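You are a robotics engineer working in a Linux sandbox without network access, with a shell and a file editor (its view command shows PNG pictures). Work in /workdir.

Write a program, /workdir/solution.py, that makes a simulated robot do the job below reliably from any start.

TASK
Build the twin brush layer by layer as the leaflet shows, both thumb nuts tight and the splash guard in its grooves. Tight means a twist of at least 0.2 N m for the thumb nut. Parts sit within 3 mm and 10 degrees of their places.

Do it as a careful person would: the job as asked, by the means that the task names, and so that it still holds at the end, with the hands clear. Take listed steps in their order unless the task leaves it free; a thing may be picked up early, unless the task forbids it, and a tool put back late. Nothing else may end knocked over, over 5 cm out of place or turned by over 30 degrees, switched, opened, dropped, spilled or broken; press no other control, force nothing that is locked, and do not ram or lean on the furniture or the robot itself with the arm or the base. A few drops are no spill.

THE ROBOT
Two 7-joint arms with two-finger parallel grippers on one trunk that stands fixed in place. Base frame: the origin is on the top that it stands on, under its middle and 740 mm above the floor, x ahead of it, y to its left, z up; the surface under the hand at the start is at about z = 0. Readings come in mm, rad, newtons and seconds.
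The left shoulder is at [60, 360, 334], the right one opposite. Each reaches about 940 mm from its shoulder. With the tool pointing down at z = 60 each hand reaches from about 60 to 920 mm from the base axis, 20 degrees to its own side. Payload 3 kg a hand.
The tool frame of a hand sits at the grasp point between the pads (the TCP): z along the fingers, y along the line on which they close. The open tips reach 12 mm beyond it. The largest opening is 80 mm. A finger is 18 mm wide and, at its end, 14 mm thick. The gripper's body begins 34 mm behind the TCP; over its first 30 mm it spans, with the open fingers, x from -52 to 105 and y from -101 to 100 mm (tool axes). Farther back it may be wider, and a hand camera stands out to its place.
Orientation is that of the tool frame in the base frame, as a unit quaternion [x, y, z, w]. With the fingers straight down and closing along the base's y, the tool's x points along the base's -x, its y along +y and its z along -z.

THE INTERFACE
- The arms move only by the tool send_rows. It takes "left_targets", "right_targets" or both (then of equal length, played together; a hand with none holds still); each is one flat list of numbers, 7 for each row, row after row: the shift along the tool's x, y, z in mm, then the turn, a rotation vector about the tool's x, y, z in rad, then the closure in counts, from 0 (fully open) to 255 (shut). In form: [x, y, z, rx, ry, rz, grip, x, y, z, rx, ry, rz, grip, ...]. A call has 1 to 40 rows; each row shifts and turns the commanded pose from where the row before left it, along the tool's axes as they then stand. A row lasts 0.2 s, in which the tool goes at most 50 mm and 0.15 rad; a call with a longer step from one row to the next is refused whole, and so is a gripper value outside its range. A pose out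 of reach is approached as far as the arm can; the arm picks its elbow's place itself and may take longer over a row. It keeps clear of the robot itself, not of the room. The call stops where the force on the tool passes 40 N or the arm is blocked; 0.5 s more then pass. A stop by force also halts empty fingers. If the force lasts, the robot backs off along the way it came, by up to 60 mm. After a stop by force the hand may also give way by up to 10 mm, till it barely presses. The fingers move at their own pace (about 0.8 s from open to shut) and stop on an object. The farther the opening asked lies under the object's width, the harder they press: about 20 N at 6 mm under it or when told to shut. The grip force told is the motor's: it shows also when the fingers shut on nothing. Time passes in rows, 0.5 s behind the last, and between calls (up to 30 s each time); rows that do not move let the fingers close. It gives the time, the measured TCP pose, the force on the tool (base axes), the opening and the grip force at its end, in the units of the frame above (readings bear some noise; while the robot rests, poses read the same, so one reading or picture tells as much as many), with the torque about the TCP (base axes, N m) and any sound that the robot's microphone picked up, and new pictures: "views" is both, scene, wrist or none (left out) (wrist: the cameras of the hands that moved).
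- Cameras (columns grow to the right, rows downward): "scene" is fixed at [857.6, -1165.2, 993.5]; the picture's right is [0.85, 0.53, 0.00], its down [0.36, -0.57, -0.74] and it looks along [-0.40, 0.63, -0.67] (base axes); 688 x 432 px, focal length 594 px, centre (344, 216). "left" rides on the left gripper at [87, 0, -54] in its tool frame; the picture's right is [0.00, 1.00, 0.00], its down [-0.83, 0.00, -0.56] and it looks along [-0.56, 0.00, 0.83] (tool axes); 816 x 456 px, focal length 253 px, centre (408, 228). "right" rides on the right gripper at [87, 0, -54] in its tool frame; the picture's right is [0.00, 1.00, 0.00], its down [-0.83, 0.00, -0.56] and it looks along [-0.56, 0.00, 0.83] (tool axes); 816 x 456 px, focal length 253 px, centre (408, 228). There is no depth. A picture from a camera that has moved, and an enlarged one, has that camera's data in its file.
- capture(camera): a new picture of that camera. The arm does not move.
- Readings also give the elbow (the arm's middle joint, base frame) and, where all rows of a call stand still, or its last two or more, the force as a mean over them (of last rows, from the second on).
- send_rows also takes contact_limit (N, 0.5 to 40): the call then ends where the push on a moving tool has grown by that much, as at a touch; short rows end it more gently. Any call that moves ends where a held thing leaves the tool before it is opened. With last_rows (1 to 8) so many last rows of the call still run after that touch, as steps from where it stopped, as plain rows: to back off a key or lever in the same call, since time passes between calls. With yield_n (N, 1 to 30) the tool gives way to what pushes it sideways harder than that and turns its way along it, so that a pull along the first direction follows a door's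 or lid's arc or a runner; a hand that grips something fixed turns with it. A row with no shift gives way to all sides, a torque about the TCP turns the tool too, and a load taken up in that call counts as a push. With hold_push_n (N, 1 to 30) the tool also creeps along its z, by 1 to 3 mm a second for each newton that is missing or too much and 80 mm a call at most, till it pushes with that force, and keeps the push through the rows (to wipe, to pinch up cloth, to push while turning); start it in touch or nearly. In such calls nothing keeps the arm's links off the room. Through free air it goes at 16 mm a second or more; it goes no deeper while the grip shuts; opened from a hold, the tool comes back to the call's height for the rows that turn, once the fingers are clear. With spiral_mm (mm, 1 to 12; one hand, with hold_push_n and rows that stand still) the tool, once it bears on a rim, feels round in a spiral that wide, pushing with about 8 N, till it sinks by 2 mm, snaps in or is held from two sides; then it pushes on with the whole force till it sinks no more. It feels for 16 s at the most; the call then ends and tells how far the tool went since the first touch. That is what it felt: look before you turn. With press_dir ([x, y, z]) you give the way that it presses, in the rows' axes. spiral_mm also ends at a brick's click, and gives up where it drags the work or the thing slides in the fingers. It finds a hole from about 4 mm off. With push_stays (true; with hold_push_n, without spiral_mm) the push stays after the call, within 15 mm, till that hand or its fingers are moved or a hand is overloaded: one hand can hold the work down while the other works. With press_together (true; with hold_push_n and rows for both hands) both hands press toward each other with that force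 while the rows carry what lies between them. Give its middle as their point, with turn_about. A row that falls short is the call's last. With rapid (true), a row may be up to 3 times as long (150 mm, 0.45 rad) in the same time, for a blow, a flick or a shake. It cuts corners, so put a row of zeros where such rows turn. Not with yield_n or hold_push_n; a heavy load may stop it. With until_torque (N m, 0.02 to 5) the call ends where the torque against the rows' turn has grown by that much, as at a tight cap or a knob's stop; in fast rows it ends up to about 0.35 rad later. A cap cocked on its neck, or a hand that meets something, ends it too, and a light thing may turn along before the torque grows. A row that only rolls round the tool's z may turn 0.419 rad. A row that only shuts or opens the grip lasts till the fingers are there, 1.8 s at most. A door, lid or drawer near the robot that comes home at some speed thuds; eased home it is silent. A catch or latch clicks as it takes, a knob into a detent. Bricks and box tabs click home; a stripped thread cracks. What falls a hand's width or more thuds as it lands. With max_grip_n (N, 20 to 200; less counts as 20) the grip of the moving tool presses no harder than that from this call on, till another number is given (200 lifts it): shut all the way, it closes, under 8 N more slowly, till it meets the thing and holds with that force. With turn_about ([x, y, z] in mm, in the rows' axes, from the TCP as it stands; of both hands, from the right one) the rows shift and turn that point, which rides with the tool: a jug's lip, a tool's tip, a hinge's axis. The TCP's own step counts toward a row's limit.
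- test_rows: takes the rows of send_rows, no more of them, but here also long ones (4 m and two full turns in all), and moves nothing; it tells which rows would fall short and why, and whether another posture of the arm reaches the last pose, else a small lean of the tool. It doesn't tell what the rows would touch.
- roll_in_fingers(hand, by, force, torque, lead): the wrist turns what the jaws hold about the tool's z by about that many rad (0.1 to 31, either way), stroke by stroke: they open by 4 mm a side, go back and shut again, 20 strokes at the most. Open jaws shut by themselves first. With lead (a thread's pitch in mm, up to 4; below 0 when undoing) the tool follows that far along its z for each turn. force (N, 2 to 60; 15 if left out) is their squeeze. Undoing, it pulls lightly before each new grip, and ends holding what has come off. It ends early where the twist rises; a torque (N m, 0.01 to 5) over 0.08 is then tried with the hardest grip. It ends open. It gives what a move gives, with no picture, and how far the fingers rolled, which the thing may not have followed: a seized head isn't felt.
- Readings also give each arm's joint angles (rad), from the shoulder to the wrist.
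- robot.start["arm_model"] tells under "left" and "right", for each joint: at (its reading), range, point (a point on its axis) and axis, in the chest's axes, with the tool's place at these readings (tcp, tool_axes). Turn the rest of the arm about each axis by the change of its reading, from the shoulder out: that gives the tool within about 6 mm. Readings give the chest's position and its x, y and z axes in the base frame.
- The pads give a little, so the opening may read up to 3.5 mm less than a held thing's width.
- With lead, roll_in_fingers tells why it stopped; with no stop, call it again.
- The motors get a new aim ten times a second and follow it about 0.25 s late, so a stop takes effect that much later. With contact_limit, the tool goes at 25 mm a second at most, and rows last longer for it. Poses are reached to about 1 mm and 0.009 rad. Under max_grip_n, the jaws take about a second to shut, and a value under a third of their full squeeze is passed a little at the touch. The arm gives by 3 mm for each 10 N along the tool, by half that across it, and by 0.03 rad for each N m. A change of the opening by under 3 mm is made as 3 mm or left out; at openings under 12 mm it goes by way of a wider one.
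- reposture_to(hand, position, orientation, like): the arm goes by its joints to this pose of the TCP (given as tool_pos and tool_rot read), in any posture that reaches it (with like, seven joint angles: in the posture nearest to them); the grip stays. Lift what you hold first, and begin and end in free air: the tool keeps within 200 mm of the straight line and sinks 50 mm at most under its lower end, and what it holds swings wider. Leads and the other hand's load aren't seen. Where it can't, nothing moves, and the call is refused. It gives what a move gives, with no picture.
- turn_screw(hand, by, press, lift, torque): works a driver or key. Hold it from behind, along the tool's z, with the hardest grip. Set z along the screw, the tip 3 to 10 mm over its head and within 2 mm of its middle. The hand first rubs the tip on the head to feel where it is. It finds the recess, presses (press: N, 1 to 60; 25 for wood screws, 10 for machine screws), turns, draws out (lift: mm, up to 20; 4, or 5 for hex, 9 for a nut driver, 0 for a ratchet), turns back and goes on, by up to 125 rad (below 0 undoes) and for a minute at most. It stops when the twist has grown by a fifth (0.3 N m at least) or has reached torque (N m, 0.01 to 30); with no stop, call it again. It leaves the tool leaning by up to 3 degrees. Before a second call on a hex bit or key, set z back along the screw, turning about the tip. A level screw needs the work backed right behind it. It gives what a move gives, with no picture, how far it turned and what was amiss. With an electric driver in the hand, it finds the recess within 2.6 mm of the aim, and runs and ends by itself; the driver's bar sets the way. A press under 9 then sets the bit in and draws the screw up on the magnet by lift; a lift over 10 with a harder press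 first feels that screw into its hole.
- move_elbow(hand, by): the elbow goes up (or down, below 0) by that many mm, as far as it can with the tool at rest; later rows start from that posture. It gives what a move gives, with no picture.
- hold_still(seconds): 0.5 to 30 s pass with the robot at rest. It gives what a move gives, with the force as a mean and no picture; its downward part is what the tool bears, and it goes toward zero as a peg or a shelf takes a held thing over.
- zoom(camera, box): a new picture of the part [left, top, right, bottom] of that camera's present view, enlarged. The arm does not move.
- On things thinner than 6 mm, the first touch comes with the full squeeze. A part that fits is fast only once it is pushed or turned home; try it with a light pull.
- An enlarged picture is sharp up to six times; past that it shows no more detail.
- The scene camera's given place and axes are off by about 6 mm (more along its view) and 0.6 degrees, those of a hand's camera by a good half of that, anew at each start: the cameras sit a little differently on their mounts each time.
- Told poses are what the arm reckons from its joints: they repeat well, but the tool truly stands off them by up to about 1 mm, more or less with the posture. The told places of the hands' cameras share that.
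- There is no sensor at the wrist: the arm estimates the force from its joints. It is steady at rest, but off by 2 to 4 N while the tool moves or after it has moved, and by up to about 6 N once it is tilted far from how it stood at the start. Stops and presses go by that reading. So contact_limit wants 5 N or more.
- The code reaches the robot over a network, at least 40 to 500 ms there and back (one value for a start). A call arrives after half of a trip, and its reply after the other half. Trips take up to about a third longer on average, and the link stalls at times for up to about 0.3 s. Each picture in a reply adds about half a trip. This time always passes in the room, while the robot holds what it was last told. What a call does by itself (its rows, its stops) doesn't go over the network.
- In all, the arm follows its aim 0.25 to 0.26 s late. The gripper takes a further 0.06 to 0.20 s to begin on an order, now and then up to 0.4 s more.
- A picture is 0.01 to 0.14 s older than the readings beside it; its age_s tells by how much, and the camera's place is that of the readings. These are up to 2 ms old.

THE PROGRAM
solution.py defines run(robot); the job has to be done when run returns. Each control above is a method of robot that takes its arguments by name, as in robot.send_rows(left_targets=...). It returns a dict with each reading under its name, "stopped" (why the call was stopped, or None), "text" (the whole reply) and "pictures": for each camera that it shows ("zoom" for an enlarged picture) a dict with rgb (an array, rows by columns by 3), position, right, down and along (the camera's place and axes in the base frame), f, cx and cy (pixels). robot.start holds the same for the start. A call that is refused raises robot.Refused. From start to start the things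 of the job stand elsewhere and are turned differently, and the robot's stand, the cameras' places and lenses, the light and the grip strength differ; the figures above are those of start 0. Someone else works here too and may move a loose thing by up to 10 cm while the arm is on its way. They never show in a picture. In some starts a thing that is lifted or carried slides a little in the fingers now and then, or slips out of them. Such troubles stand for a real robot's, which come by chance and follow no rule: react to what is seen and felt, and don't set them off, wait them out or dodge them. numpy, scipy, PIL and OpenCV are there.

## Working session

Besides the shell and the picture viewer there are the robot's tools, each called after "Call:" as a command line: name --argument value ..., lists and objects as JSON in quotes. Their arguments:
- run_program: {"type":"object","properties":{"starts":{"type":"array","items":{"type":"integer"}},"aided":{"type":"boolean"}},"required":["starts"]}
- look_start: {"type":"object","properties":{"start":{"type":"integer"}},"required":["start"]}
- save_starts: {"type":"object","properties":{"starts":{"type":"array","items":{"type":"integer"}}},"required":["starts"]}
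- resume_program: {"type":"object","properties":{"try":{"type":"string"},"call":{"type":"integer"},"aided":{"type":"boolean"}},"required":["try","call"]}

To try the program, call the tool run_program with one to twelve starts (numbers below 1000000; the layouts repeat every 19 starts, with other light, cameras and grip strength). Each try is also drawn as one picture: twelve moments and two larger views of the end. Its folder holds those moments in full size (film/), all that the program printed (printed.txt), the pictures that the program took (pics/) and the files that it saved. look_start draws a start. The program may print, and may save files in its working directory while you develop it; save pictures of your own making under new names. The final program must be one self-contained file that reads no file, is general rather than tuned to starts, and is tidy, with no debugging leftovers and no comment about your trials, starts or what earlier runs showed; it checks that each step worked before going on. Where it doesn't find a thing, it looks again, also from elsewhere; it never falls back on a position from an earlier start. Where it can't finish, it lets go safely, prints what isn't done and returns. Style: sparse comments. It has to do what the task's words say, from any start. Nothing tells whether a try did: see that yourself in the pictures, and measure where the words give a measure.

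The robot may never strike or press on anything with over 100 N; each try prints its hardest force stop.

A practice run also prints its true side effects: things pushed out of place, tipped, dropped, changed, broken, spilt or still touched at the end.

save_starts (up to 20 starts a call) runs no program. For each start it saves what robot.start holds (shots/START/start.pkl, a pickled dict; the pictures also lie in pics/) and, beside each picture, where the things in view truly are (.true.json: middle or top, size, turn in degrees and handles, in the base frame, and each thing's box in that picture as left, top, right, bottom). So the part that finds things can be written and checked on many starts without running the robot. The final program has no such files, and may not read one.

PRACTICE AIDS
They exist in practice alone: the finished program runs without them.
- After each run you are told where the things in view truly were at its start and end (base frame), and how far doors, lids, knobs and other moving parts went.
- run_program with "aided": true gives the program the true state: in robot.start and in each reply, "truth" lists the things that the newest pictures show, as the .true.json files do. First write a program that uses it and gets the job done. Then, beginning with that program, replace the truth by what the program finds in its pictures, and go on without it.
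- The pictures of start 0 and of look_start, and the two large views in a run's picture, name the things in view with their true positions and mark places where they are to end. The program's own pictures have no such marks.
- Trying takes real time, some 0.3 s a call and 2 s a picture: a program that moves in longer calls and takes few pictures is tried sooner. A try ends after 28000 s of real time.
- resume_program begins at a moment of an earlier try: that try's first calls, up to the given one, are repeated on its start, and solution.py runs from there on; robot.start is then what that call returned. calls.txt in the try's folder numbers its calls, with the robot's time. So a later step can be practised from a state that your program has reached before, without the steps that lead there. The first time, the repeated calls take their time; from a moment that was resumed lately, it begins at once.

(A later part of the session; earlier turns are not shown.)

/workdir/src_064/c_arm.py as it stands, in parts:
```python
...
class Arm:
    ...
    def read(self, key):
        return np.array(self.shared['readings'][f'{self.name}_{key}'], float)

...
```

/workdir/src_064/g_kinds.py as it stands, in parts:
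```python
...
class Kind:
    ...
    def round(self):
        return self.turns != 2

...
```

Call:
run_program --starts '[88,89,90,91,92,93,94,95,96,97,98,99]'

```text
start 88: the program ran to its end; ended at 992 s after 732 calls; force stops 0; side effects: none; picture: runs/064_start88/film.png
truly, at the start (base frame, mm): blue brush ring middle [214.0, -260.0, 14.0], turned -10.0 degrees; spacer middle [596.0, -405.0, 16.0], turned -45.0 degrees; yellow brush ring middle [408.0, -488.0, 7.0], turned -127.0 degrees; spacer middle [475.0, -100.0, 16.0], turned 70.0 degrees; blue brush ring middle [339.0, -134.0, 16.0], turned -23.0 degrees; spacer middle [568.0, -224.0, 16.0], turned 47.0 degrees; yellow brush ring middle [540.0, -329.0, 16.0], turned -47.0 degrees; spacer middle [285.0, 93.0, 16.0], turned 45.0 degrees; blue brush ring middle [119.0, -207.0, 7.0], turned -56.0 degrees; spacer middle [519.0, -141.0, 16.0], turned 23.0 degrees; yellow brush ring middle [246.0, -379.0, 7.0], turned -36.0 degrees; spacer middle [284.0, -209.0, 16.0], turned 122.0 degrees; blue brush ring middle [231.0, -80.0, 16.0], turned -81.0 degrees; spacer middle [503.0, -649.0, 7.0], turned -59.0 degrees; bridge bar middle [357.0, -322.0, 21.0], turned -45.0 degrees; splash guard middle [283.0, 35.0, 59.0], turned -45.0 degrees
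truly, at the end (base frame, mm): blue brush ring middle [409.0, -233.0, 116.0], turned -46.0 degrees; spacer middle [410.0, -233.0, 46.0], turned -45.0 degrees; yellow brush ring middle [446.0, -270.0, 74.0], turned -106.0 degrees; spacer middle [410.0, -233.0, 74.0], turned 74.0 degrees; blue brush ring middle [410.0, -233.0, 32.0], turned -45.0 degrees; spacer middle [446.0, -270.0, 60.0], turned 14.0 degrees; yellow brush ring middle [446.0, -270.0, 46.0], turned -46.0 degrees; spacer middle [446.0, -270.0, 116.0], turned -46.0 degrees; blue brush ring middle [410.0, -233.0, 88.0], turned -107.0 degrees; spacer middle [446.0, -270.0, 88.0], turned -46.0 degrees; yellow brush ring middle [446.0, -270.0, 102.0], turned -46.0 degrees; spacer middle [409.0, -233.0, 102.0], turned -173.0 degrees; blue brush ring middle [410.0, -233.0, 60.0], turned -105.0 degrees; bridge bar middle [427.0, -251.0, 127.0], turned -47.0 degrees; splash guard middle [463.0, -216.0, 75.0], turned -46.0 degrees; thumb nut middle [410.0, -233.0, 141.0], turned 55.0 degrees
Trouble: the fingers did not close on the yellow ring.
The twin brush is built.

start 89: the program ran to its end; ended at 831 s after 659 calls; force stops 0; side effects: none; picture: runs/064_start89/film.png
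truly, at the start (base frame, mm): blue brush ring middle [90.0, -202.0, 7.0], turned 46.0 degrees; spacer middle [596.0, -405.0, 16.0], turned -45.0 degrees; yellow brush ring middle [248.0, -206.0, 16.0], turned -71.0 degrees; spacer middle [414.0, -88.0, 16.0], turned -28.0 degrees; blue brush ring middle [339.0, -134.0, 16.0], turned -23.0 degrees; spacer middle [559.0, -209.0, 16.0], turned -122.0 degrees; yellow brush ring middle [544.0, -339.0, 16.0], turned -12.0 degrees; spacer middle [368.0, -42.0, 16.0], turned 6.0 degrees; blue brush ring middle [264.0, -420.0, 7.0], turned 92.0 degrees; spacer middle [471.0, -119.0, 16.0], turned -85.0 degrees; yellow brush ring middle [461.0, -504.0, 15.0], turned -135.0 degrees; spacer middle [115.0, -75.0, 16.0], turned -57.0 degrees; blue brush ring middle [220.0, -39.0, 16.0], turned 26.0 degrees; spacer middle [664.0, -615.0, 14.0], turned -112.0 degrees; bridge bar middle [357.0, -322.0, 21.0], turned -45.0 degrees; splash guard middle [283.0, 35.0, 59.0], turned -45.0 degrees
truly, at the end (base frame, mm): blue brush ring middle [410.0, -232.0, 116.0], turned -47.0 degrees; spacer middle [410.0, -232.0, 74.0], turned -46.0 degrees; yellow brush ring middle [447.0, -270.0, 102.0], turned -165.0 degrees; spacer middle [446.0, -270.0, 32.0], turned -46.0 degrees; blue brush ring middle [410.0, -233.0, 32.0], turned -46.0 degrees; spacer middle [410.0, -232.0, 46.0], turned -106.0 degrees; yellow brush ring middle [446.0, -270.0, 46.0], turned 14.0 degrees; spacer middle [446.0, -270.0, 88.0], turned 15.0 degrees; blue brush ring middle [410.0, -232.0, 88.0], turned -167.0 degrees; spacer middle [446.0, -270.0, 60.0], turned -106.0 degrees; yellow brush ring middle [446.0, -270.0, 74.0], turned -107.0 degrees; spacer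 middle [446.0, -270.0, 116.0], turned -105.0 degrees; blue brush ring middle [410.0, -232.0, 60.0], turned -46.0 degrees; spacer middle [409.0, -232.0, 102.0], turned -107.0 degrees; bridge bar middle [427.0, -251.0, 127.0], turned -47.0 degrees; splash guard middle [464.0, -216.0, 75.0], turned -46.0 degrees
The twin brush is built.

start 90: the program ran to its end; ended at 899 s after 683 calls; force stops 0; side effects: none; picture: runs/064_start90/film.png
truly, at the start (base frame, mm): blue brush ring middle [287.0, -422.0, 7.0], turned 93.0 degrees; spacer middle [593.0, -271.0, 16.0], turned 76.0 degrees; yellow brush ring middle [451.0, -436.0, 16.0], turned -51.0 degrees; spacer middle [467.0, -92.0, 16.0], turned 47.0 degrees; blue brush ring middle [334.0, -170.0, 16.0], turned -138.0 degrees; spacer middle [530.0, -215.0, 16.0], turned -125.0 degrees; yellow brush ring middle [516.0, -337.0, 16.0], turned -43.0 degrees; blue brush ring middle [214.0, -182.0, 16.0], turned 35.0 degrees; spacer middle [636.0, -380.0, 16.0], turned -11.0 degrees; yellow brush ring middle [548.0, -504.0, 16.0], turned -160.0 degrees; spacer middle [100.0, -121.0, 16.0], turned -63.0 degrees; blue brush ring middle [378.0, -43.0, 16.0], turned -45.0 degrees; spacer middle [571.0, -588.0, 16.0], turned 122.0 degrees; bridge bar middle [357.0, -322.0, 21.0], turned -45.0 degrees; splash guard middle [283.0, 35.0, 59.0], turned -45.0 degrees; thumb nut middle [738.0, -522.0, 18.0], turned -165.0 degrees
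truly, at the end (base frame, mm): blue brush ring middle [409.0, -233.0, 88.0], turned -167.0 degrees; spacer middle [446.0, -270.0, 60.0], turned 75.0 degrees; yellow brush ring middle [446.0, -270.0, 46.0], turned -45.0 degrees; spacer middle [446.0, -270.0, 88.0], turned 14.0 degrees; blue brush ring middle [409.0, -233.0, 32.0], turned -167.0 degrees; spacer middle [410.0, -233.0, 102.0], turned -47.0 degrees; yellow brush ring middle [446.0, -271.0, 102.0], turned -46.0 degrees; blue brush ring middle [409.0, -233.0, 116.0], turned 73.0 degrees; spacer middle [410.0, -233.0, 46.0], turned 15.0 degrees; yellow brush ring middle [446.0, -271.0, 74.0], turned -106.0 degrees; spacer middle [446.0, -271.0, 116.0], turned -107.0 degrees; blue brush ring middle [410.0, -233.0, 60.0], turned -46.0 degrees; spacer middle [446.0, -271.0, 32.0], turned -165.0 degrees; bridge bar middle [428.0, -252.0, 127.0], turned -48.0 degrees; splash guard middle [464.0, -217.0, 75.0], turned -45.0 degrees; thumb nut middle [446.0, -270.0, 141.0], turned 74.0 degrees
Trouble: the fingers did not close on the blue ring.
The twin brush is built.

start 91: the program ran to its end; ended at 907 s after 727 calls; force stops 0; side effects: none; picture: runs/064_start91/film.png
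truly, at the start (base frame, mm): blue brush ring middle [349.0, -403.0, 13.0], turned -58.0 degrees; spacer middle [441.0, -123.0, 16.0], turned -78.0 degrees; yellow brush ring middle [269.0, -364.0, 7.0], turned -134.0 degrees; spacer middle [526.0, -168.0, 16.0], turned 54.0 degrees; blue brush ring middle [339.0, -134.0, 16.0], turned -23.0 degrees; spacer middle [581.0, -243.0, 16.0], turned -8.0 degrees; yellow brush ring middle [583.0, -354.0, 16.0], turned 59.0 degrees; spacer middle [390.0, -30.0, 16.0], turned -157.0 degrees; blue brush ring middle [185.0, -148.0, 16.0], turned 109.0 degrees; spacer middle [658.0, -296.0, 16.0], turned 52.0 degrees; yellow brush ring middle [393.0, -552.0, 7.0], turned -14.0 degrees; spacer middle [117.0, -43.0, 16.0], turned 64.0 degrees; blue brush ring middle [272.0, -67.0, 16.0], turned 21.0 degrees; spacer middle [570.0, -451.0, 16.0], turned -147.0 degrees; bridge bar middle [357.0, -322.0, 21.0], turned -45.0 degrees; splash guard middle [283.0, 35.0, 59.0], turned -45.0 degrees
truly, at the end (base frame, mm): blue brush ring middle [410.0, -232.0, 115.0], turned 13.0 degrees; spacer middle [410.0, -233.0, 74.0], turned -106.0 degrees; yellow brush ring middle [446.0, -270.0, 102.0], turned -166.0 degrees; spacer middle [445.0, -270.0, 116.0], turned -46.0 degrees; blue brush ring middle [409.0, -233.0, 32.0], turned -46.0 degrees; spacer middle [446.0, -270.0, 60.0], turned -46.0 degrees; yellow brush ring middle [446.0, -270.0, 74.0], turned 74.0 degrees; spacer middle [410.0, -233.0, 46.0], turned -166.0 degrees; blue brush ring middle [410.0, -233.0, 87.0], turned 134.0 degrees; spacer middle [446.0, -270.0, 88.0], turned 74.0 degrees; yellow brush ring middle [446.0, -270.0, 46.0], turned 14.0 degrees; spacer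 middle [410.0, -233.0, 101.0], turned 13.0 degrees; blue brush ring middle [410.0, -233.0, 60.0], turned 14.0 degrees; spacer middle [446.0, -270.0, 32.0], turned -106.0 degrees; bridge bar middle [427.0, -251.0, 127.0], turned -47.0 degrees; splash guard middle [463.0, -216.0, 75.0], turned -46.0 degrees
Trouble: the fingers did not get round the yellow ring.
The twin brush is built.

start 92: the program ran to its end; ended at 1258 s after 787 calls; force stops 0; side effects: none; picture: runs/064_start92/film.png
truly, at the start (base frame, mm): blue brush ring middle [216.0, -262.0, 14.0], turned -146.0 degrees; spacer middle [549.0, -174.0, 16.0], turned 59.0 degrees; yellow brush ring middle [412.0, -388.0, 16.0], turned 47.0 degrees; spacer middle [437.0, -62.0, 16.0], turned 107.0 degrees; blue brush ring middle [339.0, -134.0, 16.0], turned -23.0 degrees; spacer middle [648.0, -355.0, 16.0], turned 157.0 degrees; yellow brush ring middle [571.0, -314.0, 16.0], turned 177.0 degrees; spacer middle [310.0, 57.0, 16.0], turned -48.0 degrees; blue brush ring middle [104.0, -164.0, 11.0], turned -149.0 degrees; spacer middle [484.0, -119.0, 16.0], turned -179.0 degrees; yellow brush ring middle [440.0, -496.0, 12.0], turned 60.0 degrees; spacer middle [136.0, -27.0, 16.0], turned 60.0 degrees; blue brush ring middle [206.0, -62.0, 16.0], turned 91.0 degrees; spacer middle [623.0, -558.0, 16.0], turned -137.0 degrees; bridge bar middle [357.0, -322.0, 21.0], turned -45.0 degrees; splash guard middle [283.0, 35.0, 59.0], turned -45.0 degrees
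truly, at the end (base frame, mm): blue brush ring middle [410.0, -232.0, 116.0], turned -165.0 degrees; spacer middle [409.0, -233.0, 74.0], turned 74.0 degrees; yellow brush ring middle [446.0, -270.0, 46.0], turned 75.0 degrees; spacer middle [409.0, -232.0, 102.0], turned 75.0 degrees; blue brush ring middle [410.0, -232.0, 32.0], turned -44.0 degrees; spacer middle [446.0, -269.0, 60.0], turned -166.0 degrees; yellow brush ring middle [446.0, -270.0, 101.0], turned 135.0 degrees; spacer middle [446.0, -270.0, 115.0], turned -104.0 degrees; blue brush ring middle [410.0, -232.0, 88.0], turned 135.0 degrees; spacer middle [446.0, -270.0, 88.0], turned 135.0 degrees; yellow brush ring middle [446.0, -270.0, 74.0], turned 135.0 degrees; blue brush ring middle [409.0, -233.0, 60.0], turned 74.0 degrees; spacer middle [446.0, -270.0, 32.0], turned -100.0 degrees; bridge bar middle [428.0, -251.0, 127.0], turned -44.0 degrees; splash guard middle [464.0, -216.0, 75.0], turned -46.0 degrees; thumb nut middle [446.0, -270.0, 140.0], turned 178.0 degrees
Trouble: the spacer is no longer where it was seen.
Trouble: the hand has no room at the spacer.
Trouble: the hand has no room at the spacer.
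Trouble: the bridge bar left the fingers.
The twin brush is built.

start 93: the program ran to its end; ended at 931 s after 756 calls; force stops 0; side effects: none; picture: runs/064_start93/film.png
truly, at the start (base frame, mm): blue brush ring middle [201.0, -246.0, 14.0], turned -32.0 degrees; spacer middle [626.0, -342.0, 16.0], turned -21.0 degrees; yellow brush ring middle [417.0, -457.0, 15.0], turned 29.0 degrees; spacer middle [463.0, -114.0, 16.0], turned 123.0 degrees; blue brush ring middle [389.0, -79.0, 16.0], turned -161.0 degrees; spacer middle [549.0, -192.0, 16.0], turned 112.0 degrees; yellow brush ring middle [522.0, -334.0, 16.0], turned -149.0 degrees; spacer middle [329.0, 80.0, 16.0], turned -116.0 degrees; blue brush ring middle [76.0, -206.0, 7.0], turned -26.0 degrees; spacer middle [608.0, -279.0, 16.0], turned -70.0 degrees; yellow brush ring middle [503.0, -499.0, 16.0], turned -59.0 degrees; spacer middle [115.0, -42.0, 16.0], turned -49.0 degrees; blue brush ring middle [171.0, 34.0, 16.0], turned -106.0 degrees; spacer middle [578.0, -593.0, 16.0], turned 73.0 degrees; bridge bar middle [357.0, -322.0, 21.0], turned -45.0 degrees; splash guard middle [283.0, 35.0, 59.0], turned -45.0 degrees
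truly, at the end (base frame, mm): blue brush ring middle [410.0, -232.0, 116.0], turned 16.0 degrees; spacer middle [446.0, -270.0, 32.0], turned 13.0 degrees; yellow brush ring middle [446.0, -270.0, 101.0], turned 75.0 degrees; spacer middle [410.0, -232.0, 102.0], turned 75.0 degrees; blue brush ring middle [410.0, -232.0, 32.0], turned -166.0 degrees; spacer middle [446.0, -269.0, 60.0], turned 135.0 degrees; yellow brush ring middle [446.0, -270.0, 46.0], turned -166.0 degrees; spacer middle [446.0, -270.0, 115.0], turned 135.0 degrees; blue brush ring middle [409.0, -233.0, 88.0], turned -44.0 degrees; spacer middle [446.0, -270.0, 88.0], turned -105.0 degrees; yellow brush ring middle [446.0, -270.0, 74.0], turned -45.0 degrees; blue brush ring middle [410.0, -233.0, 60.0], turned -165.0 degrees; spacer middle [410.0, -233.0, 46.0], turned 135.0 degrees; bridge bar middle [428.0, -251.0, 127.0], turned -45.0 degrees; splash guard middle [464.0, -216.0, 75.0], turned -46.0 degrees; thumb nut middle [446.0, -270.0, 140.0], turned 74.0 degrees
Trouble: the spacer left the fingers.
Trouble: the splash guard left the fingers.
The twin brush is built.

start 94: the program ran to its end; ended at 862 s after 739 calls; force stops 0; side effects: none; picture: runs/064_start94/film.png
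truly, at the start (base frame, mm): blue brush ring middle [197.0, -247.0, 13.0], turned 103.0 degrees; spacer middle [596.0, -405.0, 16.0], turned -45.0 degrees; yellow brush ring middle [409.0, -439.0, 16.0], turned -120.0 degrees; spacer middle [451.0, -78.0, 16.0], turned 55.0 degrees; blue brush ring middle [333.0, -151.0, 16.0], turned -127.0 degrees; spacer middle [609.0, -273.0, 16.0], turned 42.0 degrees; yellow brush ring middle [518.0, -355.0, 16.0], turned 179.0 degrees; spacer middle [368.0, -43.0, 16.0], turned 6.0 degrees; blue brush ring middle [239.0, -357.0, 7.0], turned 158.0 degrees; spacer middle [633.0, -361.0, 16.0], turned 97.0 degrees; yellow brush ring middle [505.0, -498.0, 16.0], turned -27.0 degrees; spacer middle [123.0, -106.0, 16.0], turned 156.0 degrees; blue brush ring middle [210.0, -21.0, 16.0], turned -30.0 degrees; spacer middle [628.0, -615.0, 16.0], turned 49.0 degrees; bridge bar middle [357.0, -322.0, 21.0], turned -45.0 degrees; splash guard middle [283.0, 35.0, 59.0], turned -45.0 degrees
truly, at the end (base frame, mm): blue brush ring middle [409.0, -233.0, 88.0], turned 135.0 degrees; spacer middle [446.0, -269.0, 32.0], turned 14.0 degrees; yellow brush ring middle [446.0, -270.0, 74.0], turned -106.0 degrees; spacer middle [409.0, -232.0, 74.0], turned 15.0 degrees; blue brush ring middle [410.0, -232.0, 60.0], turned -165.0 degrees; spacer middle [446.0, -269.0, 88.0], turned 75.0 degrees; yellow brush ring middle [446.0, -269.0, 101.0], turned -165.0 degrees; blue brush ring middle [410.0, -233.0, 116.0], turned -165.0 degrees; spacer middle [410.0, -232.0, 46.0], turned 134.0 degrees; yellow brush ring middle [446.0, -270.0, 46.0], turned 10.0 degrees; spacer middle [446.0, -269.0, 115.0], turned 76.0 degrees; blue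 brush ring middle [410.0, -232.0, 32.0], turned -106.0 degrees; spacer middle [446.0, -270.0, 60.0], turned 75.0 degrees; bridge bar middle [428.0, -251.0, 127.0], turned -45.0 degrees; splash guard middle [464.0, -216.0, 75.0], turned -46.0 degrees; thumb nut middle [446.0, -270.0, 140.0], turned 17.0 degrees
Trouble: the fingers did not get round the blue ring.
The twin brush is built.

start 95: the program ran to its end; ended at 906 s after 731 calls; force stops 0; side effects: none; picture: runs/064_start95/film.png
truly, at the start (base frame, mm): blue brush ring middle [320.0, -465.0, 7.0], turned 60.0 degrees; spacer middle [503.0, -344.0, 16.0], turned 14.0 degrees; yellow brush ring middle [225.0, -270.0, 14.0], turned -58.0 degrees; spacer middle [604.0, -315.0, 16.0], turned -39.0 degrees; blue brush ring middle [339.0, -134.0, 16.0], turned -23.0 degrees; spacer middle [460.0, -144.0, 16.0], turned 73.0 degrees; yellow brush ring middle [668.0, -359.0, 16.0], turned 3.0 degrees; blue brush ring middle [121.0, -170.0, 13.0], turned -108.0 degrees; spacer middle [539.0, -203.0, 16.0], turned -42.0 degrees; yellow brush ring middle [507.0, -497.0, 16.0], turned 81.0 degrees; spacer middle [249.0, -170.0, 16.0], turned 66.0 degrees; blue brush ring middle [310.0, 83.0, 16.0], turned 111.0 degrees; spacer middle [635.0, -522.0, 16.0], turned -167.0 degrees; bridge bar middle [357.0, -322.0, 21.0], turned -45.0 degrees; splash guard middle [283.0, 35.0, 59.0], turned -45.0 degrees; thumb nut middle [182.0, 26.0, 18.0], turned 86.0 degrees
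truly, at the end (base frame, mm): blue brush ring middle [410.0, -233.0, 60.0], turned 134.0 degrees; spacer middle [410.0, -233.0, 74.0], turned 12.0 degrees; yellow brush ring middle [446.0, -270.0, 102.0], turned -106.0 degrees; spacer middle [409.0, -233.0, 46.0], turned -46.0 degrees; blue brush ring middle [409.0, -233.0, 32.0], turned -46.0 degrees; spacer middle [446.0, -270.0, 88.0], turned 13.0 degrees; yellow brush ring middle [446.0, -270.0, 46.0], turned 14.0 degrees; spacer middle [446.0, -270.0, 116.0], turned 74.0 degrees; blue brush ring middle [410.0, -232.0, 116.0], turned -166.0 degrees; spacer middle [446.0, -270.0, 60.0], turned -47.0 degrees; yellow brush ring middle [446.0, -270.0, 74.0], turned 133.0 degrees; spacer middle [410.0, -232.0, 102.0], turned 73.0 degrees; blue brush ring middle [410.0, -232.0, 88.0], turned 74.0 degrees; spacer middle [446.0, -270.0, 32.0], turned -165.0 degrees; bridge bar middle [427.0, -251.0, 127.0], turned -47.0 degrees; splash guard middle [463.0, -216.0, 75.0], turned -46.0 degrees
Trouble: the spacer left the fingers.
The twin brush is built.

start 96: the program ran to its end; ended at 1104 s after 799 calls; force stops 0; side effects: none; picture: runs/064_start96/film.png
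truly, at the start (base frame, mm): blue brush ring middle [283.0, -425.0, 10.0], turned 37.0 degrees; spacer middle [691.0, -337.0, 14.0], turned -66.0 degrees; yellow brush ring middle [393.0, -464.0, 16.0], turned -134.0 degrees; spacer middle [265.0, -178.0, 16.0], turned 88.0 degrees; blue brush ring middle [449.0, -168.0, 16.0], turned 43.0 degrees; spacer middle [477.0, -368.0, 16.0], turned 39.0 degrees; yellow brush ring middle [592.0, -384.0, 16.0], turned -12.0 degrees; spacer middle [203.0, -43.0, 16.0], turned 28.0 degrees; blue brush ring middle [100.0, -232.0, 11.0], turned 105.0 degrees; spacer middle [497.0, -244.0, 16.0], turned -119.0 degrees; yellow brush ring middle [489.0, -489.0, 16.0], turned 46.0 degrees; spacer middle [168.0, -163.0, 16.0], turned -144.0 degrees; blue brush ring middle [281.0, 46.0, 16.0], turned -145.0 degrees; spacer middle [607.0, -645.0, 16.0], turned -168.0 degrees; bridge bar middle [322.0, -357.0, 21.0], turned -45.0 degrees; splash guard middle [247.0, 0.0, 59.0], turned -45.0 degrees
truly, at the end (base frame, mm): blue brush ring middle [374.0, -268.0, 32.0], turned 74.0 degrees; spacer middle [410.0, -305.0, 116.0], turned 13.0 degrees; yellow brush ring middle [410.0, -305.0, 102.0], turned -107.0 degrees; spacer middle [374.0, -268.0, 74.0], turned 74.0 degrees; blue brush ring middle [374.0, -268.0, 60.0], turned 74.0 degrees; spacer middle [374.0, -268.0, 46.0], turned 74.0 degrees; yellow brush ring middle [411.0, -305.0, 46.0], turned 13.0 degrees; spacer middle [374.0, -267.0, 101.0], turned -47.0 degrees; blue brush ring middle [374.0, -267.0, 115.0], turned 13.0 degrees; spacer middle [411.0, -305.0, 60.0], turned -106.0 degrees; yellow brush ring middle [411.0, -305.0, 74.0], turned 14.0 degrees; spacer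 middle [410.0, -305.0, 88.0], turned 134.0 degrees; blue brush ring middle [374.0, -268.0, 87.0], turned 133.0 degrees; spacer middle [410.0, -305.0, 32.0], turned -106.0 degrees; bridge bar middle [391.0, -286.0, 127.0], turned -48.0 degrees; splash guard middle [428.0, -252.0, 75.0], turned -46.0 degrees
Trouble: the bridge bar left the fingers.
Trouble: the yellow ring left the fingers.
The twin brush is built.

start 97: the program ran to its end; ended at 920 s after 697 calls; force stops 0; side effects: none; picture: runs/064_start97/film.png
truly, at the start (base frame, mm): blue brush ring middle [189.0, -160.0, 16.0], turned -111.0 degrees; spacer middle [596.0, -405.0, 16.0], turned -45.0 degrees; yellow brush ring middle [477.0, -407.0, 16.0], turned -34.0 degrees; spacer middle [525.0, -181.0, 16.0], turned -103.0 degrees; blue brush ring middle [463.0, -115.0, 16.0], turned -118.0 degrees; spacer middle [612.0, -243.0, 16.0], turned -39.0 degrees; yellow brush ring middle [550.0, -349.0, 16.0], turned -162.0 degrees; spacer middle [315.0, 95.0, 16.0], turned -20.0 degrees; blue brush ring middle [221.0, -353.0, 7.0], turned -112.0 degrees; spacer middle [633.0, -322.0, 16.0], turned 23.0 degrees; yellow brush ring middle [425.0, -468.0, 15.0], turned -140.0 degrees; spacer middle [40.0, -208.0, 7.0], turned -115.0 degrees; blue brush ring middle [257.0, -95.0, 16.0], turned -166.0 degrees; spacer middle [660.0, -604.0, 16.0], turned -58.0 degrees; bridge bar middle [357.0, -322.0, 21.0], turned -45.0 degrees; splash guard middle [283.0, 35.0, 59.0], turned -45.0 degrees
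truly, at the end (base frame, mm): blue brush ring middle [410.0, -233.0, 88.0], turned -106.0 degrees; spacer middle [446.0, -270.0, 32.0], turned -46.0 degrees; yellow brush ring middle [446.0, -270.0, 74.0], turned 14.0 degrees; spacer middle [410.0, -233.0, 102.0], turned -106.0 degrees; blue brush ring middle [410.0, -233.0, 32.0], turned -166.0 degrees; spacer middle [410.0, -233.0, 74.0], turned -46.0 degrees; yellow brush ring middle [446.0, -270.0, 46.0], turned -166.0 degrees; spacer middle [446.0, -270.0, 88.0], turned -106.0 degrees; blue brush ring middle [410.0, -233.0, 116.0], turned -105.0 degrees; spacer middle [446.0, -270.0, 60.0], turned 14.0 degrees; yellow brush ring middle [446.0, -270.0, 102.0], turned -103.0 degrees; spacer middle [446.0, -270.0, 116.0], turned -106.0 degrees; blue brush ring middle [410.0, -233.0, 60.0], turned -165.0 degrees; bridge bar middle [427.0, -252.0, 127.0], turned -47.0 degrees; splash guard middle [464.0, -216.0, 75.0], turned -45.0 degrees; thumb nut middle [446.0, -270.0, 141.0], turned -31.0 degrees
The twin brush is built.

start 98: the program ran to its end; ended at 876 s after 708 calls; force stops 0; side effects: none; picture: runs/064_start98/film.png
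truly, at the start (base frame, mm): blue brush ring middle [120.0, -184.0, 10.0], turned 75.0 degrees; spacer middle [711.0, -320.0, 16.0], turned -34.0 degrees; yellow brush ring middle [374.0, -444.0, 10.0], turned -98.0 degrees; spacer middle [495.0, -151.0, 16.0], turned 171.0 degrees; blue brush ring middle [411.0, -60.0, 16.0], turned 121.0 degrees; spacer middle [622.0, -402.0, 16.0], turned -168.0 degrees; yellow brush ring middle [600.0, -290.0, 16.0], turned -169.0 degrees; spacer middle [319.0, 78.0, 16.0], turned 163.0 degrees; blue brush ring middle [212.0, -285.0, 10.0], turned 110.0 degrees; spacer middle [662.0, -357.0, 16.0], turned -174.0 degrees; yellow brush ring middle [536.0, -579.0, 15.0], turned -78.0 degrees; spacer middle [102.0, -55.0, 16.0], turned 54.0 degrees; blue brush ring middle [226.0, 21.0, 16.0], turned -138.0 degrees; spacer middle [664.0, -606.0, 16.0], turned 100.0 degrees; bridge bar middle [357.0, -322.0, 21.0], turned -45.0 degrees; splash guard middle [283.0, 35.0, 59.0], turned -45.0 degrees
truly, at the end (base frame, mm): blue brush ring middle [410.0, -233.0, 88.0], turned 15.0 degrees; spacer middle [446.0, -270.0, 60.0], turned 15.0 degrees; yellow brush ring middle [446.0, -270.0, 102.0], turned -45.0 degrees; blue brush ring middle [409.0, -233.0, 32.0], turned 75.0 degrees; spacer middle [409.0, -233.0, 74.0], turned -169.0 degrees; yellow brush ring middle [446.0, -270.0, 46.0], turned -165.0 degrees; spacer middle [446.0, -270.0, 116.0], turned 74.0 degrees; blue brush ring middle [409.0, -233.0, 116.0], turned 74.0 degrees; spacer middle [409.0, -233.0, 46.0], turned -165.0 degrees; yellow brush ring middle [446.0, -270.0, 74.0], turned -45.0 degrees; spacer middle [410.0, -233.0, 102.0], turned 14.0 degrees; blue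 brush ring middle [410.0, -233.0, 60.0], turned -106.0 degrees; bridge bar middle [427.0, -251.0, 127.0], turned -47.0 degrees; splash guard middle [463.0, -216.0, 75.0], turned -45.0 degrees; thumb nut middle [446.0, -270.0, 141.0], turned -44.0 degrees; thumb nut middle [409.0, -233.0, 141.0], turned -160.0 degrees
The twin brush is built.

start 99: the program ran to its end; ended at 933 s after 703 calls; force stops 0; side effects: none; picture: runs/064_start99/film.png
truly, at the start (base frame, mm): blue brush ring middle [203.0, -193.0, 16.0], turned 90.0 degrees; spacer middle [626.0, -404.0, 16.0], turned 176.0 degrees; yellow brush ring middle [441.0, -570.0, 7.0], turned 141.0 degrees; spacer middle [438.0, -59.0, 16.0], turned 157.0 degrees; blue brush ring middle [339.0, -134.0, 16.0], turned -23.0 degrees; spacer middle [590.0, -226.0, 16.0], turned 152.0 degrees; yellow brush ring middle [544.0, -340.0, 16.0], turned -12.0 degrees; spacer middle [244.0, -23.0, 16.0], turned -72.0 degrees; blue brush ring middle [270.0, -341.0, 10.0], turned 111.0 degrees; spacer middle [667.0, -346.0, 16.0], turned -167.0 degrees; yellow brush ring middle [544.0, -474.0, 16.0], turned 10.0 degrees; spacer middle [78.0, -126.0, 13.0], turned -173.0 degrees; blue brush ring middle [327.0, 95.0, 15.0], turned 128.0 degrees; spacer middle [624.0, -514.0, 16.0], turned -106.0 degrees; bridge bar middle [357.0, -322.0, 21.0], turned -45.0 degrees; splash guard middle [283.0, 35.0, 59.0], turned -45.0 degrees
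truly, at the end (base frame, mm): blue brush ring middle [410.0, -233.0, 87.0], turned 134.0 degrees; spacer middle [447.0, -270.0, 60.0], turned -166.0 degrees; yellow brush ring middle [447.0, -270.0, 102.0], turned -166.0 degrees; spacer middle [446.0, -270.0, 88.0], turned 75.0 degrees; blue brush ring middle [409.0, -233.0, 32.0], turned -46.0 degrees; spacer middle [410.0, -233.0, 74.0], turned -166.0 degrees; yellow brush ring middle [446.0, -270.0, 74.0], turned -46.0 degrees; spacer middle [410.0, -232.0, 101.0], turned -106.0 degrees; blue brush ring middle [410.0, -233.0, 115.0], turned 73.0 degrees; spacer middle [447.0, -270.0, 32.0], turned -166.0 degrees; yellow brush ring middle [446.0, -270.0, 46.0], turned 74.0 degrees; spacer middle [446.0, -270.0, 116.0], turned 134.0 degrees; blue brush ring middle [410.0, -233.0, 60.0], turned 74.0 degrees; spacer middle [410.0, -233.0, 46.0], turned -46.0 degrees; bridge bar middle [428.0, -252.0, 127.0], turned -48.0 degrees; splash guard middle [464.0, -216.0, 75.0], turned -46.0 degrees
Trouble: the yellow ring left the fingers.
The twin brush is built.
```

```bash
cd /workdir && md5sum solution.py runs/064_start88/solution.py && python3 - <<'E'
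import cv2,numpy as np,glob
ims=[]
for n in range(88,100):
    fs=sorted(glob.glob(f'runs/064_start{n}/pics/*.png'))
    a=cv2.imread(fs[-1]); a=cv2.resize(a,(480,270),interpolation=cv2.INTER_AREA)
    cv2.putText(a,f'{n} {fs[-1].split("/")[-1]}',(5,20),0,0.6,(0,0,255),2); ims.append(a)
cv2.imwrite('v/ends64.png',np.vstack([np.hstack(ims[k:k+3]) for k in range(0,12,3)]))
ims=[]
for n in range(88,100):
    a=cv2.imread(f'runs/064_start{n}/film.png')[620:980,640:1280]; a=cv2.resize(a,(480,270),interpolation=cv2.INTER_AREA)
    cv2.putText(a,f'{n}',(5,20),0,0.7,(0,0,255),2); ims.append(a)
cv2.imwrite('v/ends64b.png',np.vstack([np.hstack(ims[k:k+3]) for k in range(0,12,3)]))
E
ls runs/064_start92/pics | tail -3; ls runs/064_start92/pics | wc -l
```

```text
c100b26a1c0874695bf26312638fa1ad  solution.py
c100b26a1c0874695bf26312638fa1ad  runs/064_start88/solution.py
838_zoom.png
839_zoom.json
839_zoom.png
290
```

View /workdir/v/ends64b.png

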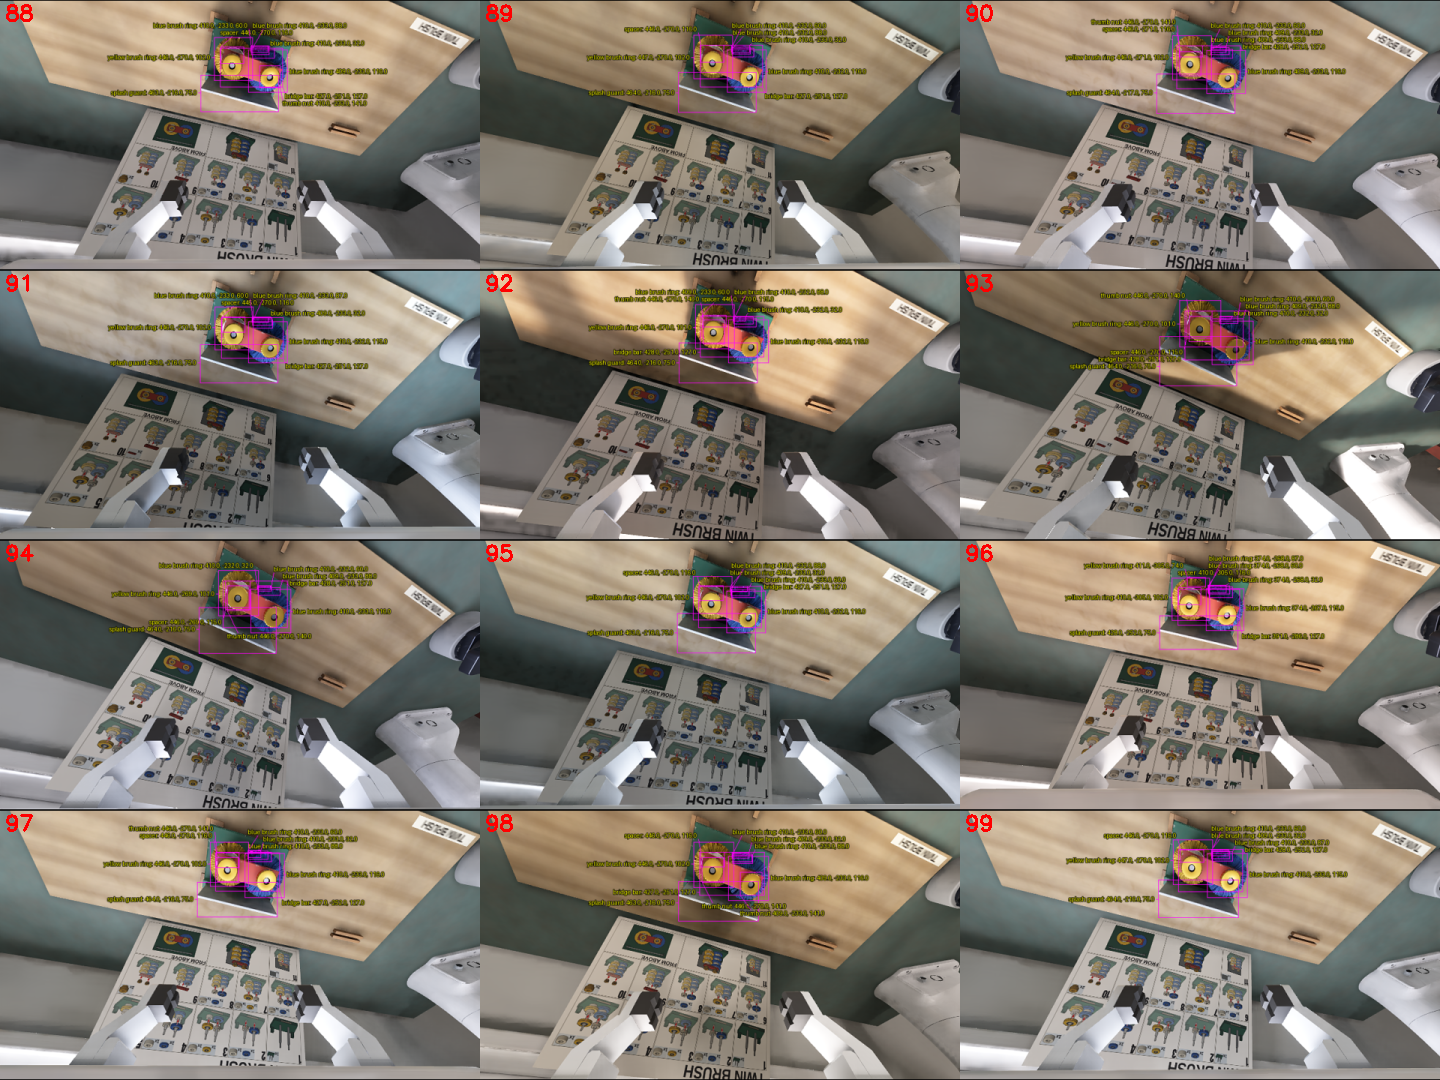

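View /workdir/runs/064_start92/film.png

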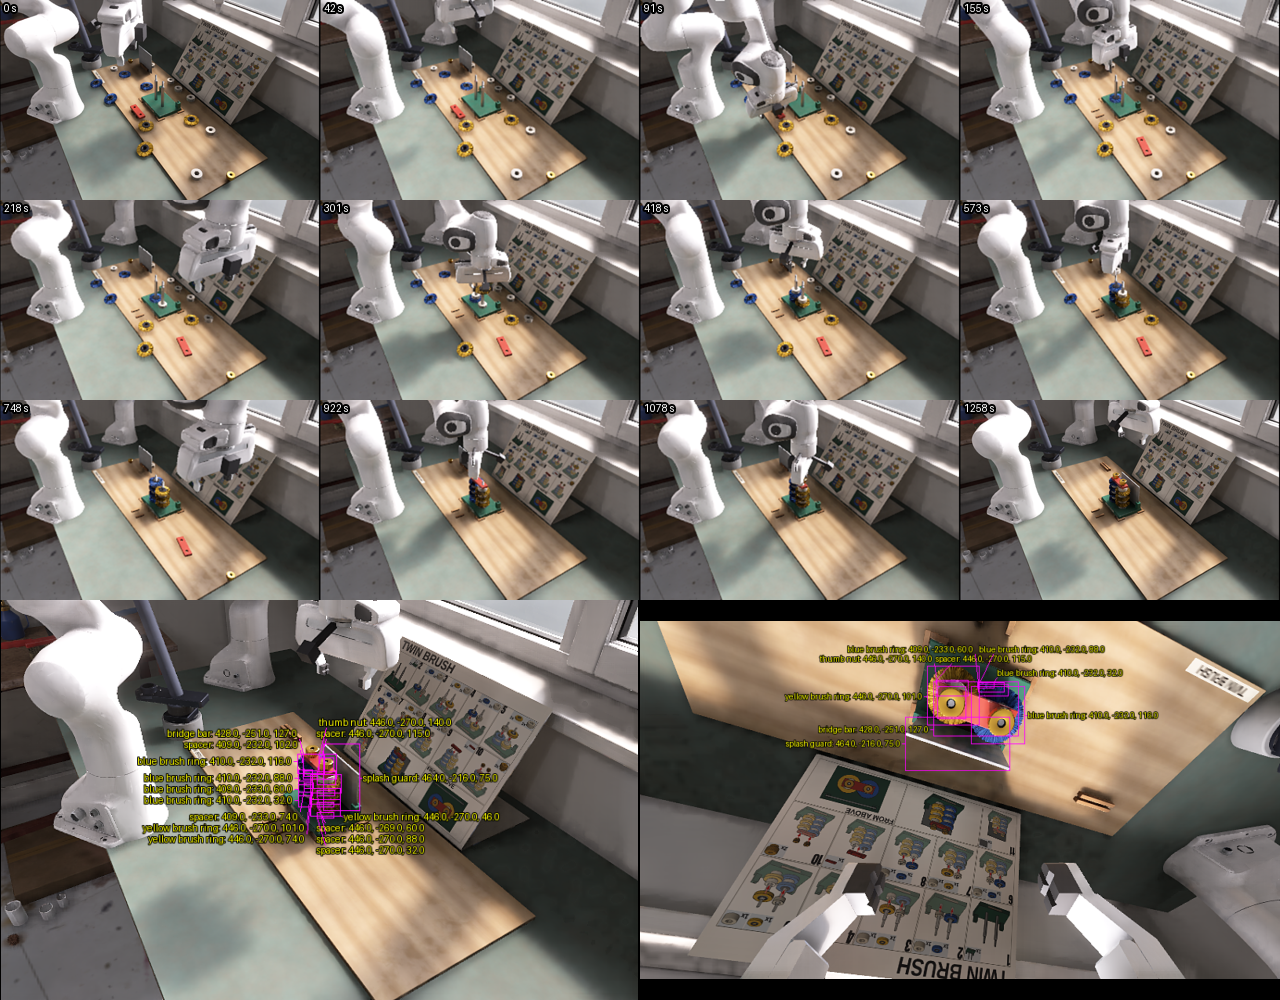

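```bash
cd /workdir && awk '$2>640 && $2<900{if($4!=p){printf "%s %s %s; ",$1,$2,$4}; p=$4}' runs/064_start92/calls.txt | cut -c1-3500; echo; python3 - <<'E'
import cv2,numpy as np,glob,json
T={int(l.split()[0]):float(l.split()[1]) for l in open('runs/064_start92/calls.txt') if l[0].isdigit()}
fs=sorted(glob.glob('runs/064_start92/pics/*.png'))
print(open(fs[-1].replace('png','json')).read()[:600])
print([f.split('/')[-1] for f in fs][55:115])
E
```

```text
400 640.4 send_rows; 401 641.0 test_rows; 402 645.2 send_rows; 403 645.6 zoom; 404 647.2 send_rows; 408 653.2 test_rows; 409 655.1 send_rows; 410 655.5 zoom; 411 657.3 test_rows; 412 658.8 send_rows; 417 666.3 test_rows; 418 669.6 send_rows; 420 671.2 zoom; 421 672.6 send_rows; 429 683.5 test_rows; 430 683.9 zoom; 432 686.2 test_rows; 433 689.5 send_rows; 434 690.0 zoom; 435 693.8 send_rows; 436 694.3 test_rows; 437 696.0 send_rows; 440 699.0 test_rows; 441 701.5 send_rows; 442 701.9 zoom; 444 703.3 test_rows; 445 707.3 send_rows; 446 707.8 capture; 447 708.4 test_rows; 448 710.9 send_rows; 449 711.4 capture; 450 712.1 test_rows; 451 718.0 send_rows; 452 718.4 capture; 453 719.0 test_rows; 454 722.1 send_rows; 455 722.6 capture; 456 725.2 test_rows; 457 728.8 send_rows; 458 729.2 zoom; 459 733.8 send_rows; 460 734.2 test_rows; 461 735.9 send_rows; 464 739.1 test_rows; 465 741.5 send_rows; 466 742.1 zoom; 468 743.6 test_rows; 469 747.7 send_rows; 470 748.1 capture; 471 748.9 test_rows; 472 751.2 send_rows; 473 751.6 capture; 474 752.3 test_rows; 475 758.2 send_rows; 476 758.6 capture; 477 759.3 test_rows; 478 761.8 send_rows; 479 762.2 capture; 480 764.7 test_rows; 481 768.2 send_rows; 482 768.6 zoom; 483 770.3 test_rows; 484 771.8 send_rows; 489 778.9 test_rows; 490 783.6 send_rows; 492 785.3 zoom; 493 786.9 send_rows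; 501 797.8 test_rows; 502 798.2 zoom; 504 800.2 test_rows; 505 802.7 send_rows; 506 803.1 zoom; 507 804.2 test_rows; 508 805.8 send_rows; 514 815.2 test_rows; 515 816.4 move_elbow; 516 818.1 send_rows; 519 821.4 test_rows; 520 823.7 send_rows; 521 824.1 zoom; 523 825.4 test_rows; 524 829.3 send_rows; 525 829.8 capture; 526 830.4 test_rows; 527 832.7 send_rows; 528 833.2 capture; 529 833.9 test_rows; 530 839.8 send_rows; 531 840.2 capture; 532 840.8 test_rows; 533 843.9 send_rows; 534 844.4 capture; 535 846.3 test_rows; 536 850.2 send_rows; 537 850.7 zoom; 538 851.8 test_rows; 539 854.1 send_rows; 544 861.4 test_rows; 545 864.3 send_rows; 547 865.8 zoom; 548 867.3 send_rows; 555 876.3 test_rows; 556 878.2 move_elbow; 557 878.6 zoom; 559 881.7 test_rows; 560 884.6 send_rows; 561 885.0 zoom; 562 886.4 test_rows; 563 888.1 send_rows; 568 895.0 test_rows; 569 898.6 send_rows; 

{"position": [522.6, -278.7, 253.9], "right": [-0.7173, -0.6968, 0.002], "down": [-0.5751, 0.5935, 0.563], "along": [-0.3935, 0.4027, -0.8265], "f": 477.2, "cx": 301.5, "cy": 324.1, "age_s": 0.025}
['316_zoom.png', '319_zoom.png', '329_zoom.png', '336_zoom.png', '347_zoom.png', '357_zoom.png', '358_zoom.png', '362_zoom.png', '372_zoom.png', '383_zoom.png', '384_zoom.png', '387_zoom.png', '397_zoom.png', '408_zoom.png', '409_zoom.png', '412_zoom.png', '423_zoom.png', '425_zoom.png', '435_zoom.png', '436_zoom.png', '439_zoom.png', '449_zoom.png', '456_zoom.png', '467_zoom.png', '477_zoom.png', '478_zoom.png', '481_zoom.png', '489_zoom.png', '490_zoom.png', '494_right.png', '497_right.png', '500_right.png', '503_right.png', '506_zoom.png', '514_zoom.png', '515_zoom.png', '519_right.png', '522_right.png', '525_right.png', '528_right.png', '531_zoom.png', '541_zoom.png', '552_zoom.png', '553_zoom.png', '556_zoom.png',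 '571_zoom.png', '572_zoom.png', '575_right.png', '579_right.png', '582_right.png', '585_right.png', '588_zoom.png', '598_zoom.png', '609_zoom.png', '610_zoom.png', '613_zoom.png', '623_zoom.png', '631_zoom.png', '639_zoom.png', '646_zoom.png']
```

```bash
cd /workdir && python3 - <<'E'
import cv2,numpy as np,glob,json
ims=[]
for n in ('481_zoom','500_right','506_zoom','531_zoom','541_zoom','552_zoom'):
    f=f'runs/064_start92/pics/{n}'; j=json.load(open(f+'.json')); a=cv2.imread(f+'.png'); h,w=a.shape[:2]
    d=np.array(j['along'])+np.array(j['right'])*(w/2-j['cx'])/j['f']+np.array(j['down'])*(h/2-j['cy'])/j['f']; p=np.array(j['position'])
    q=p+d*(20-p[2])/d[2]; k=np.array([(q[0]-427.8)-(q[1]+251),(q[0]-427.8)+(q[1]+251)])*.7071
    print(n,p,q.round(),k.round())
    a=cv2.resize(a,(480,270),interpolation=cv2.INTER_AREA); cv2.putText(a,n,(5,20),0,0.6,(0,0,255),2); ims.append(a)
cv2.imwrite('v/s92.png',np.vstack([np.hstack(ims[k:k+3]) for k in (0,3)]))
E
```

```text
481_zoom [290.6  34.8 174.7] [309.  53.  20.] [-299.  131.]
500_right [ 431.5 -285.7  383.7] [ 255. -110.   20.] [-221.  -22.]
506_zoom [291.2  36.5 174.5] [307.  55.  20.] [-302.  131.]
531_zoom [292.6  35.7 174.2] [309.  53.  20.] [-300.  131.]
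541_zoom [ 392.2 -258.2  260.8] [ 529. -289.   20.] [98. 45.]
552_zoom [ 390.3 -259.4  284.8] [ 479. -279.   20.] [56. 17.]
```

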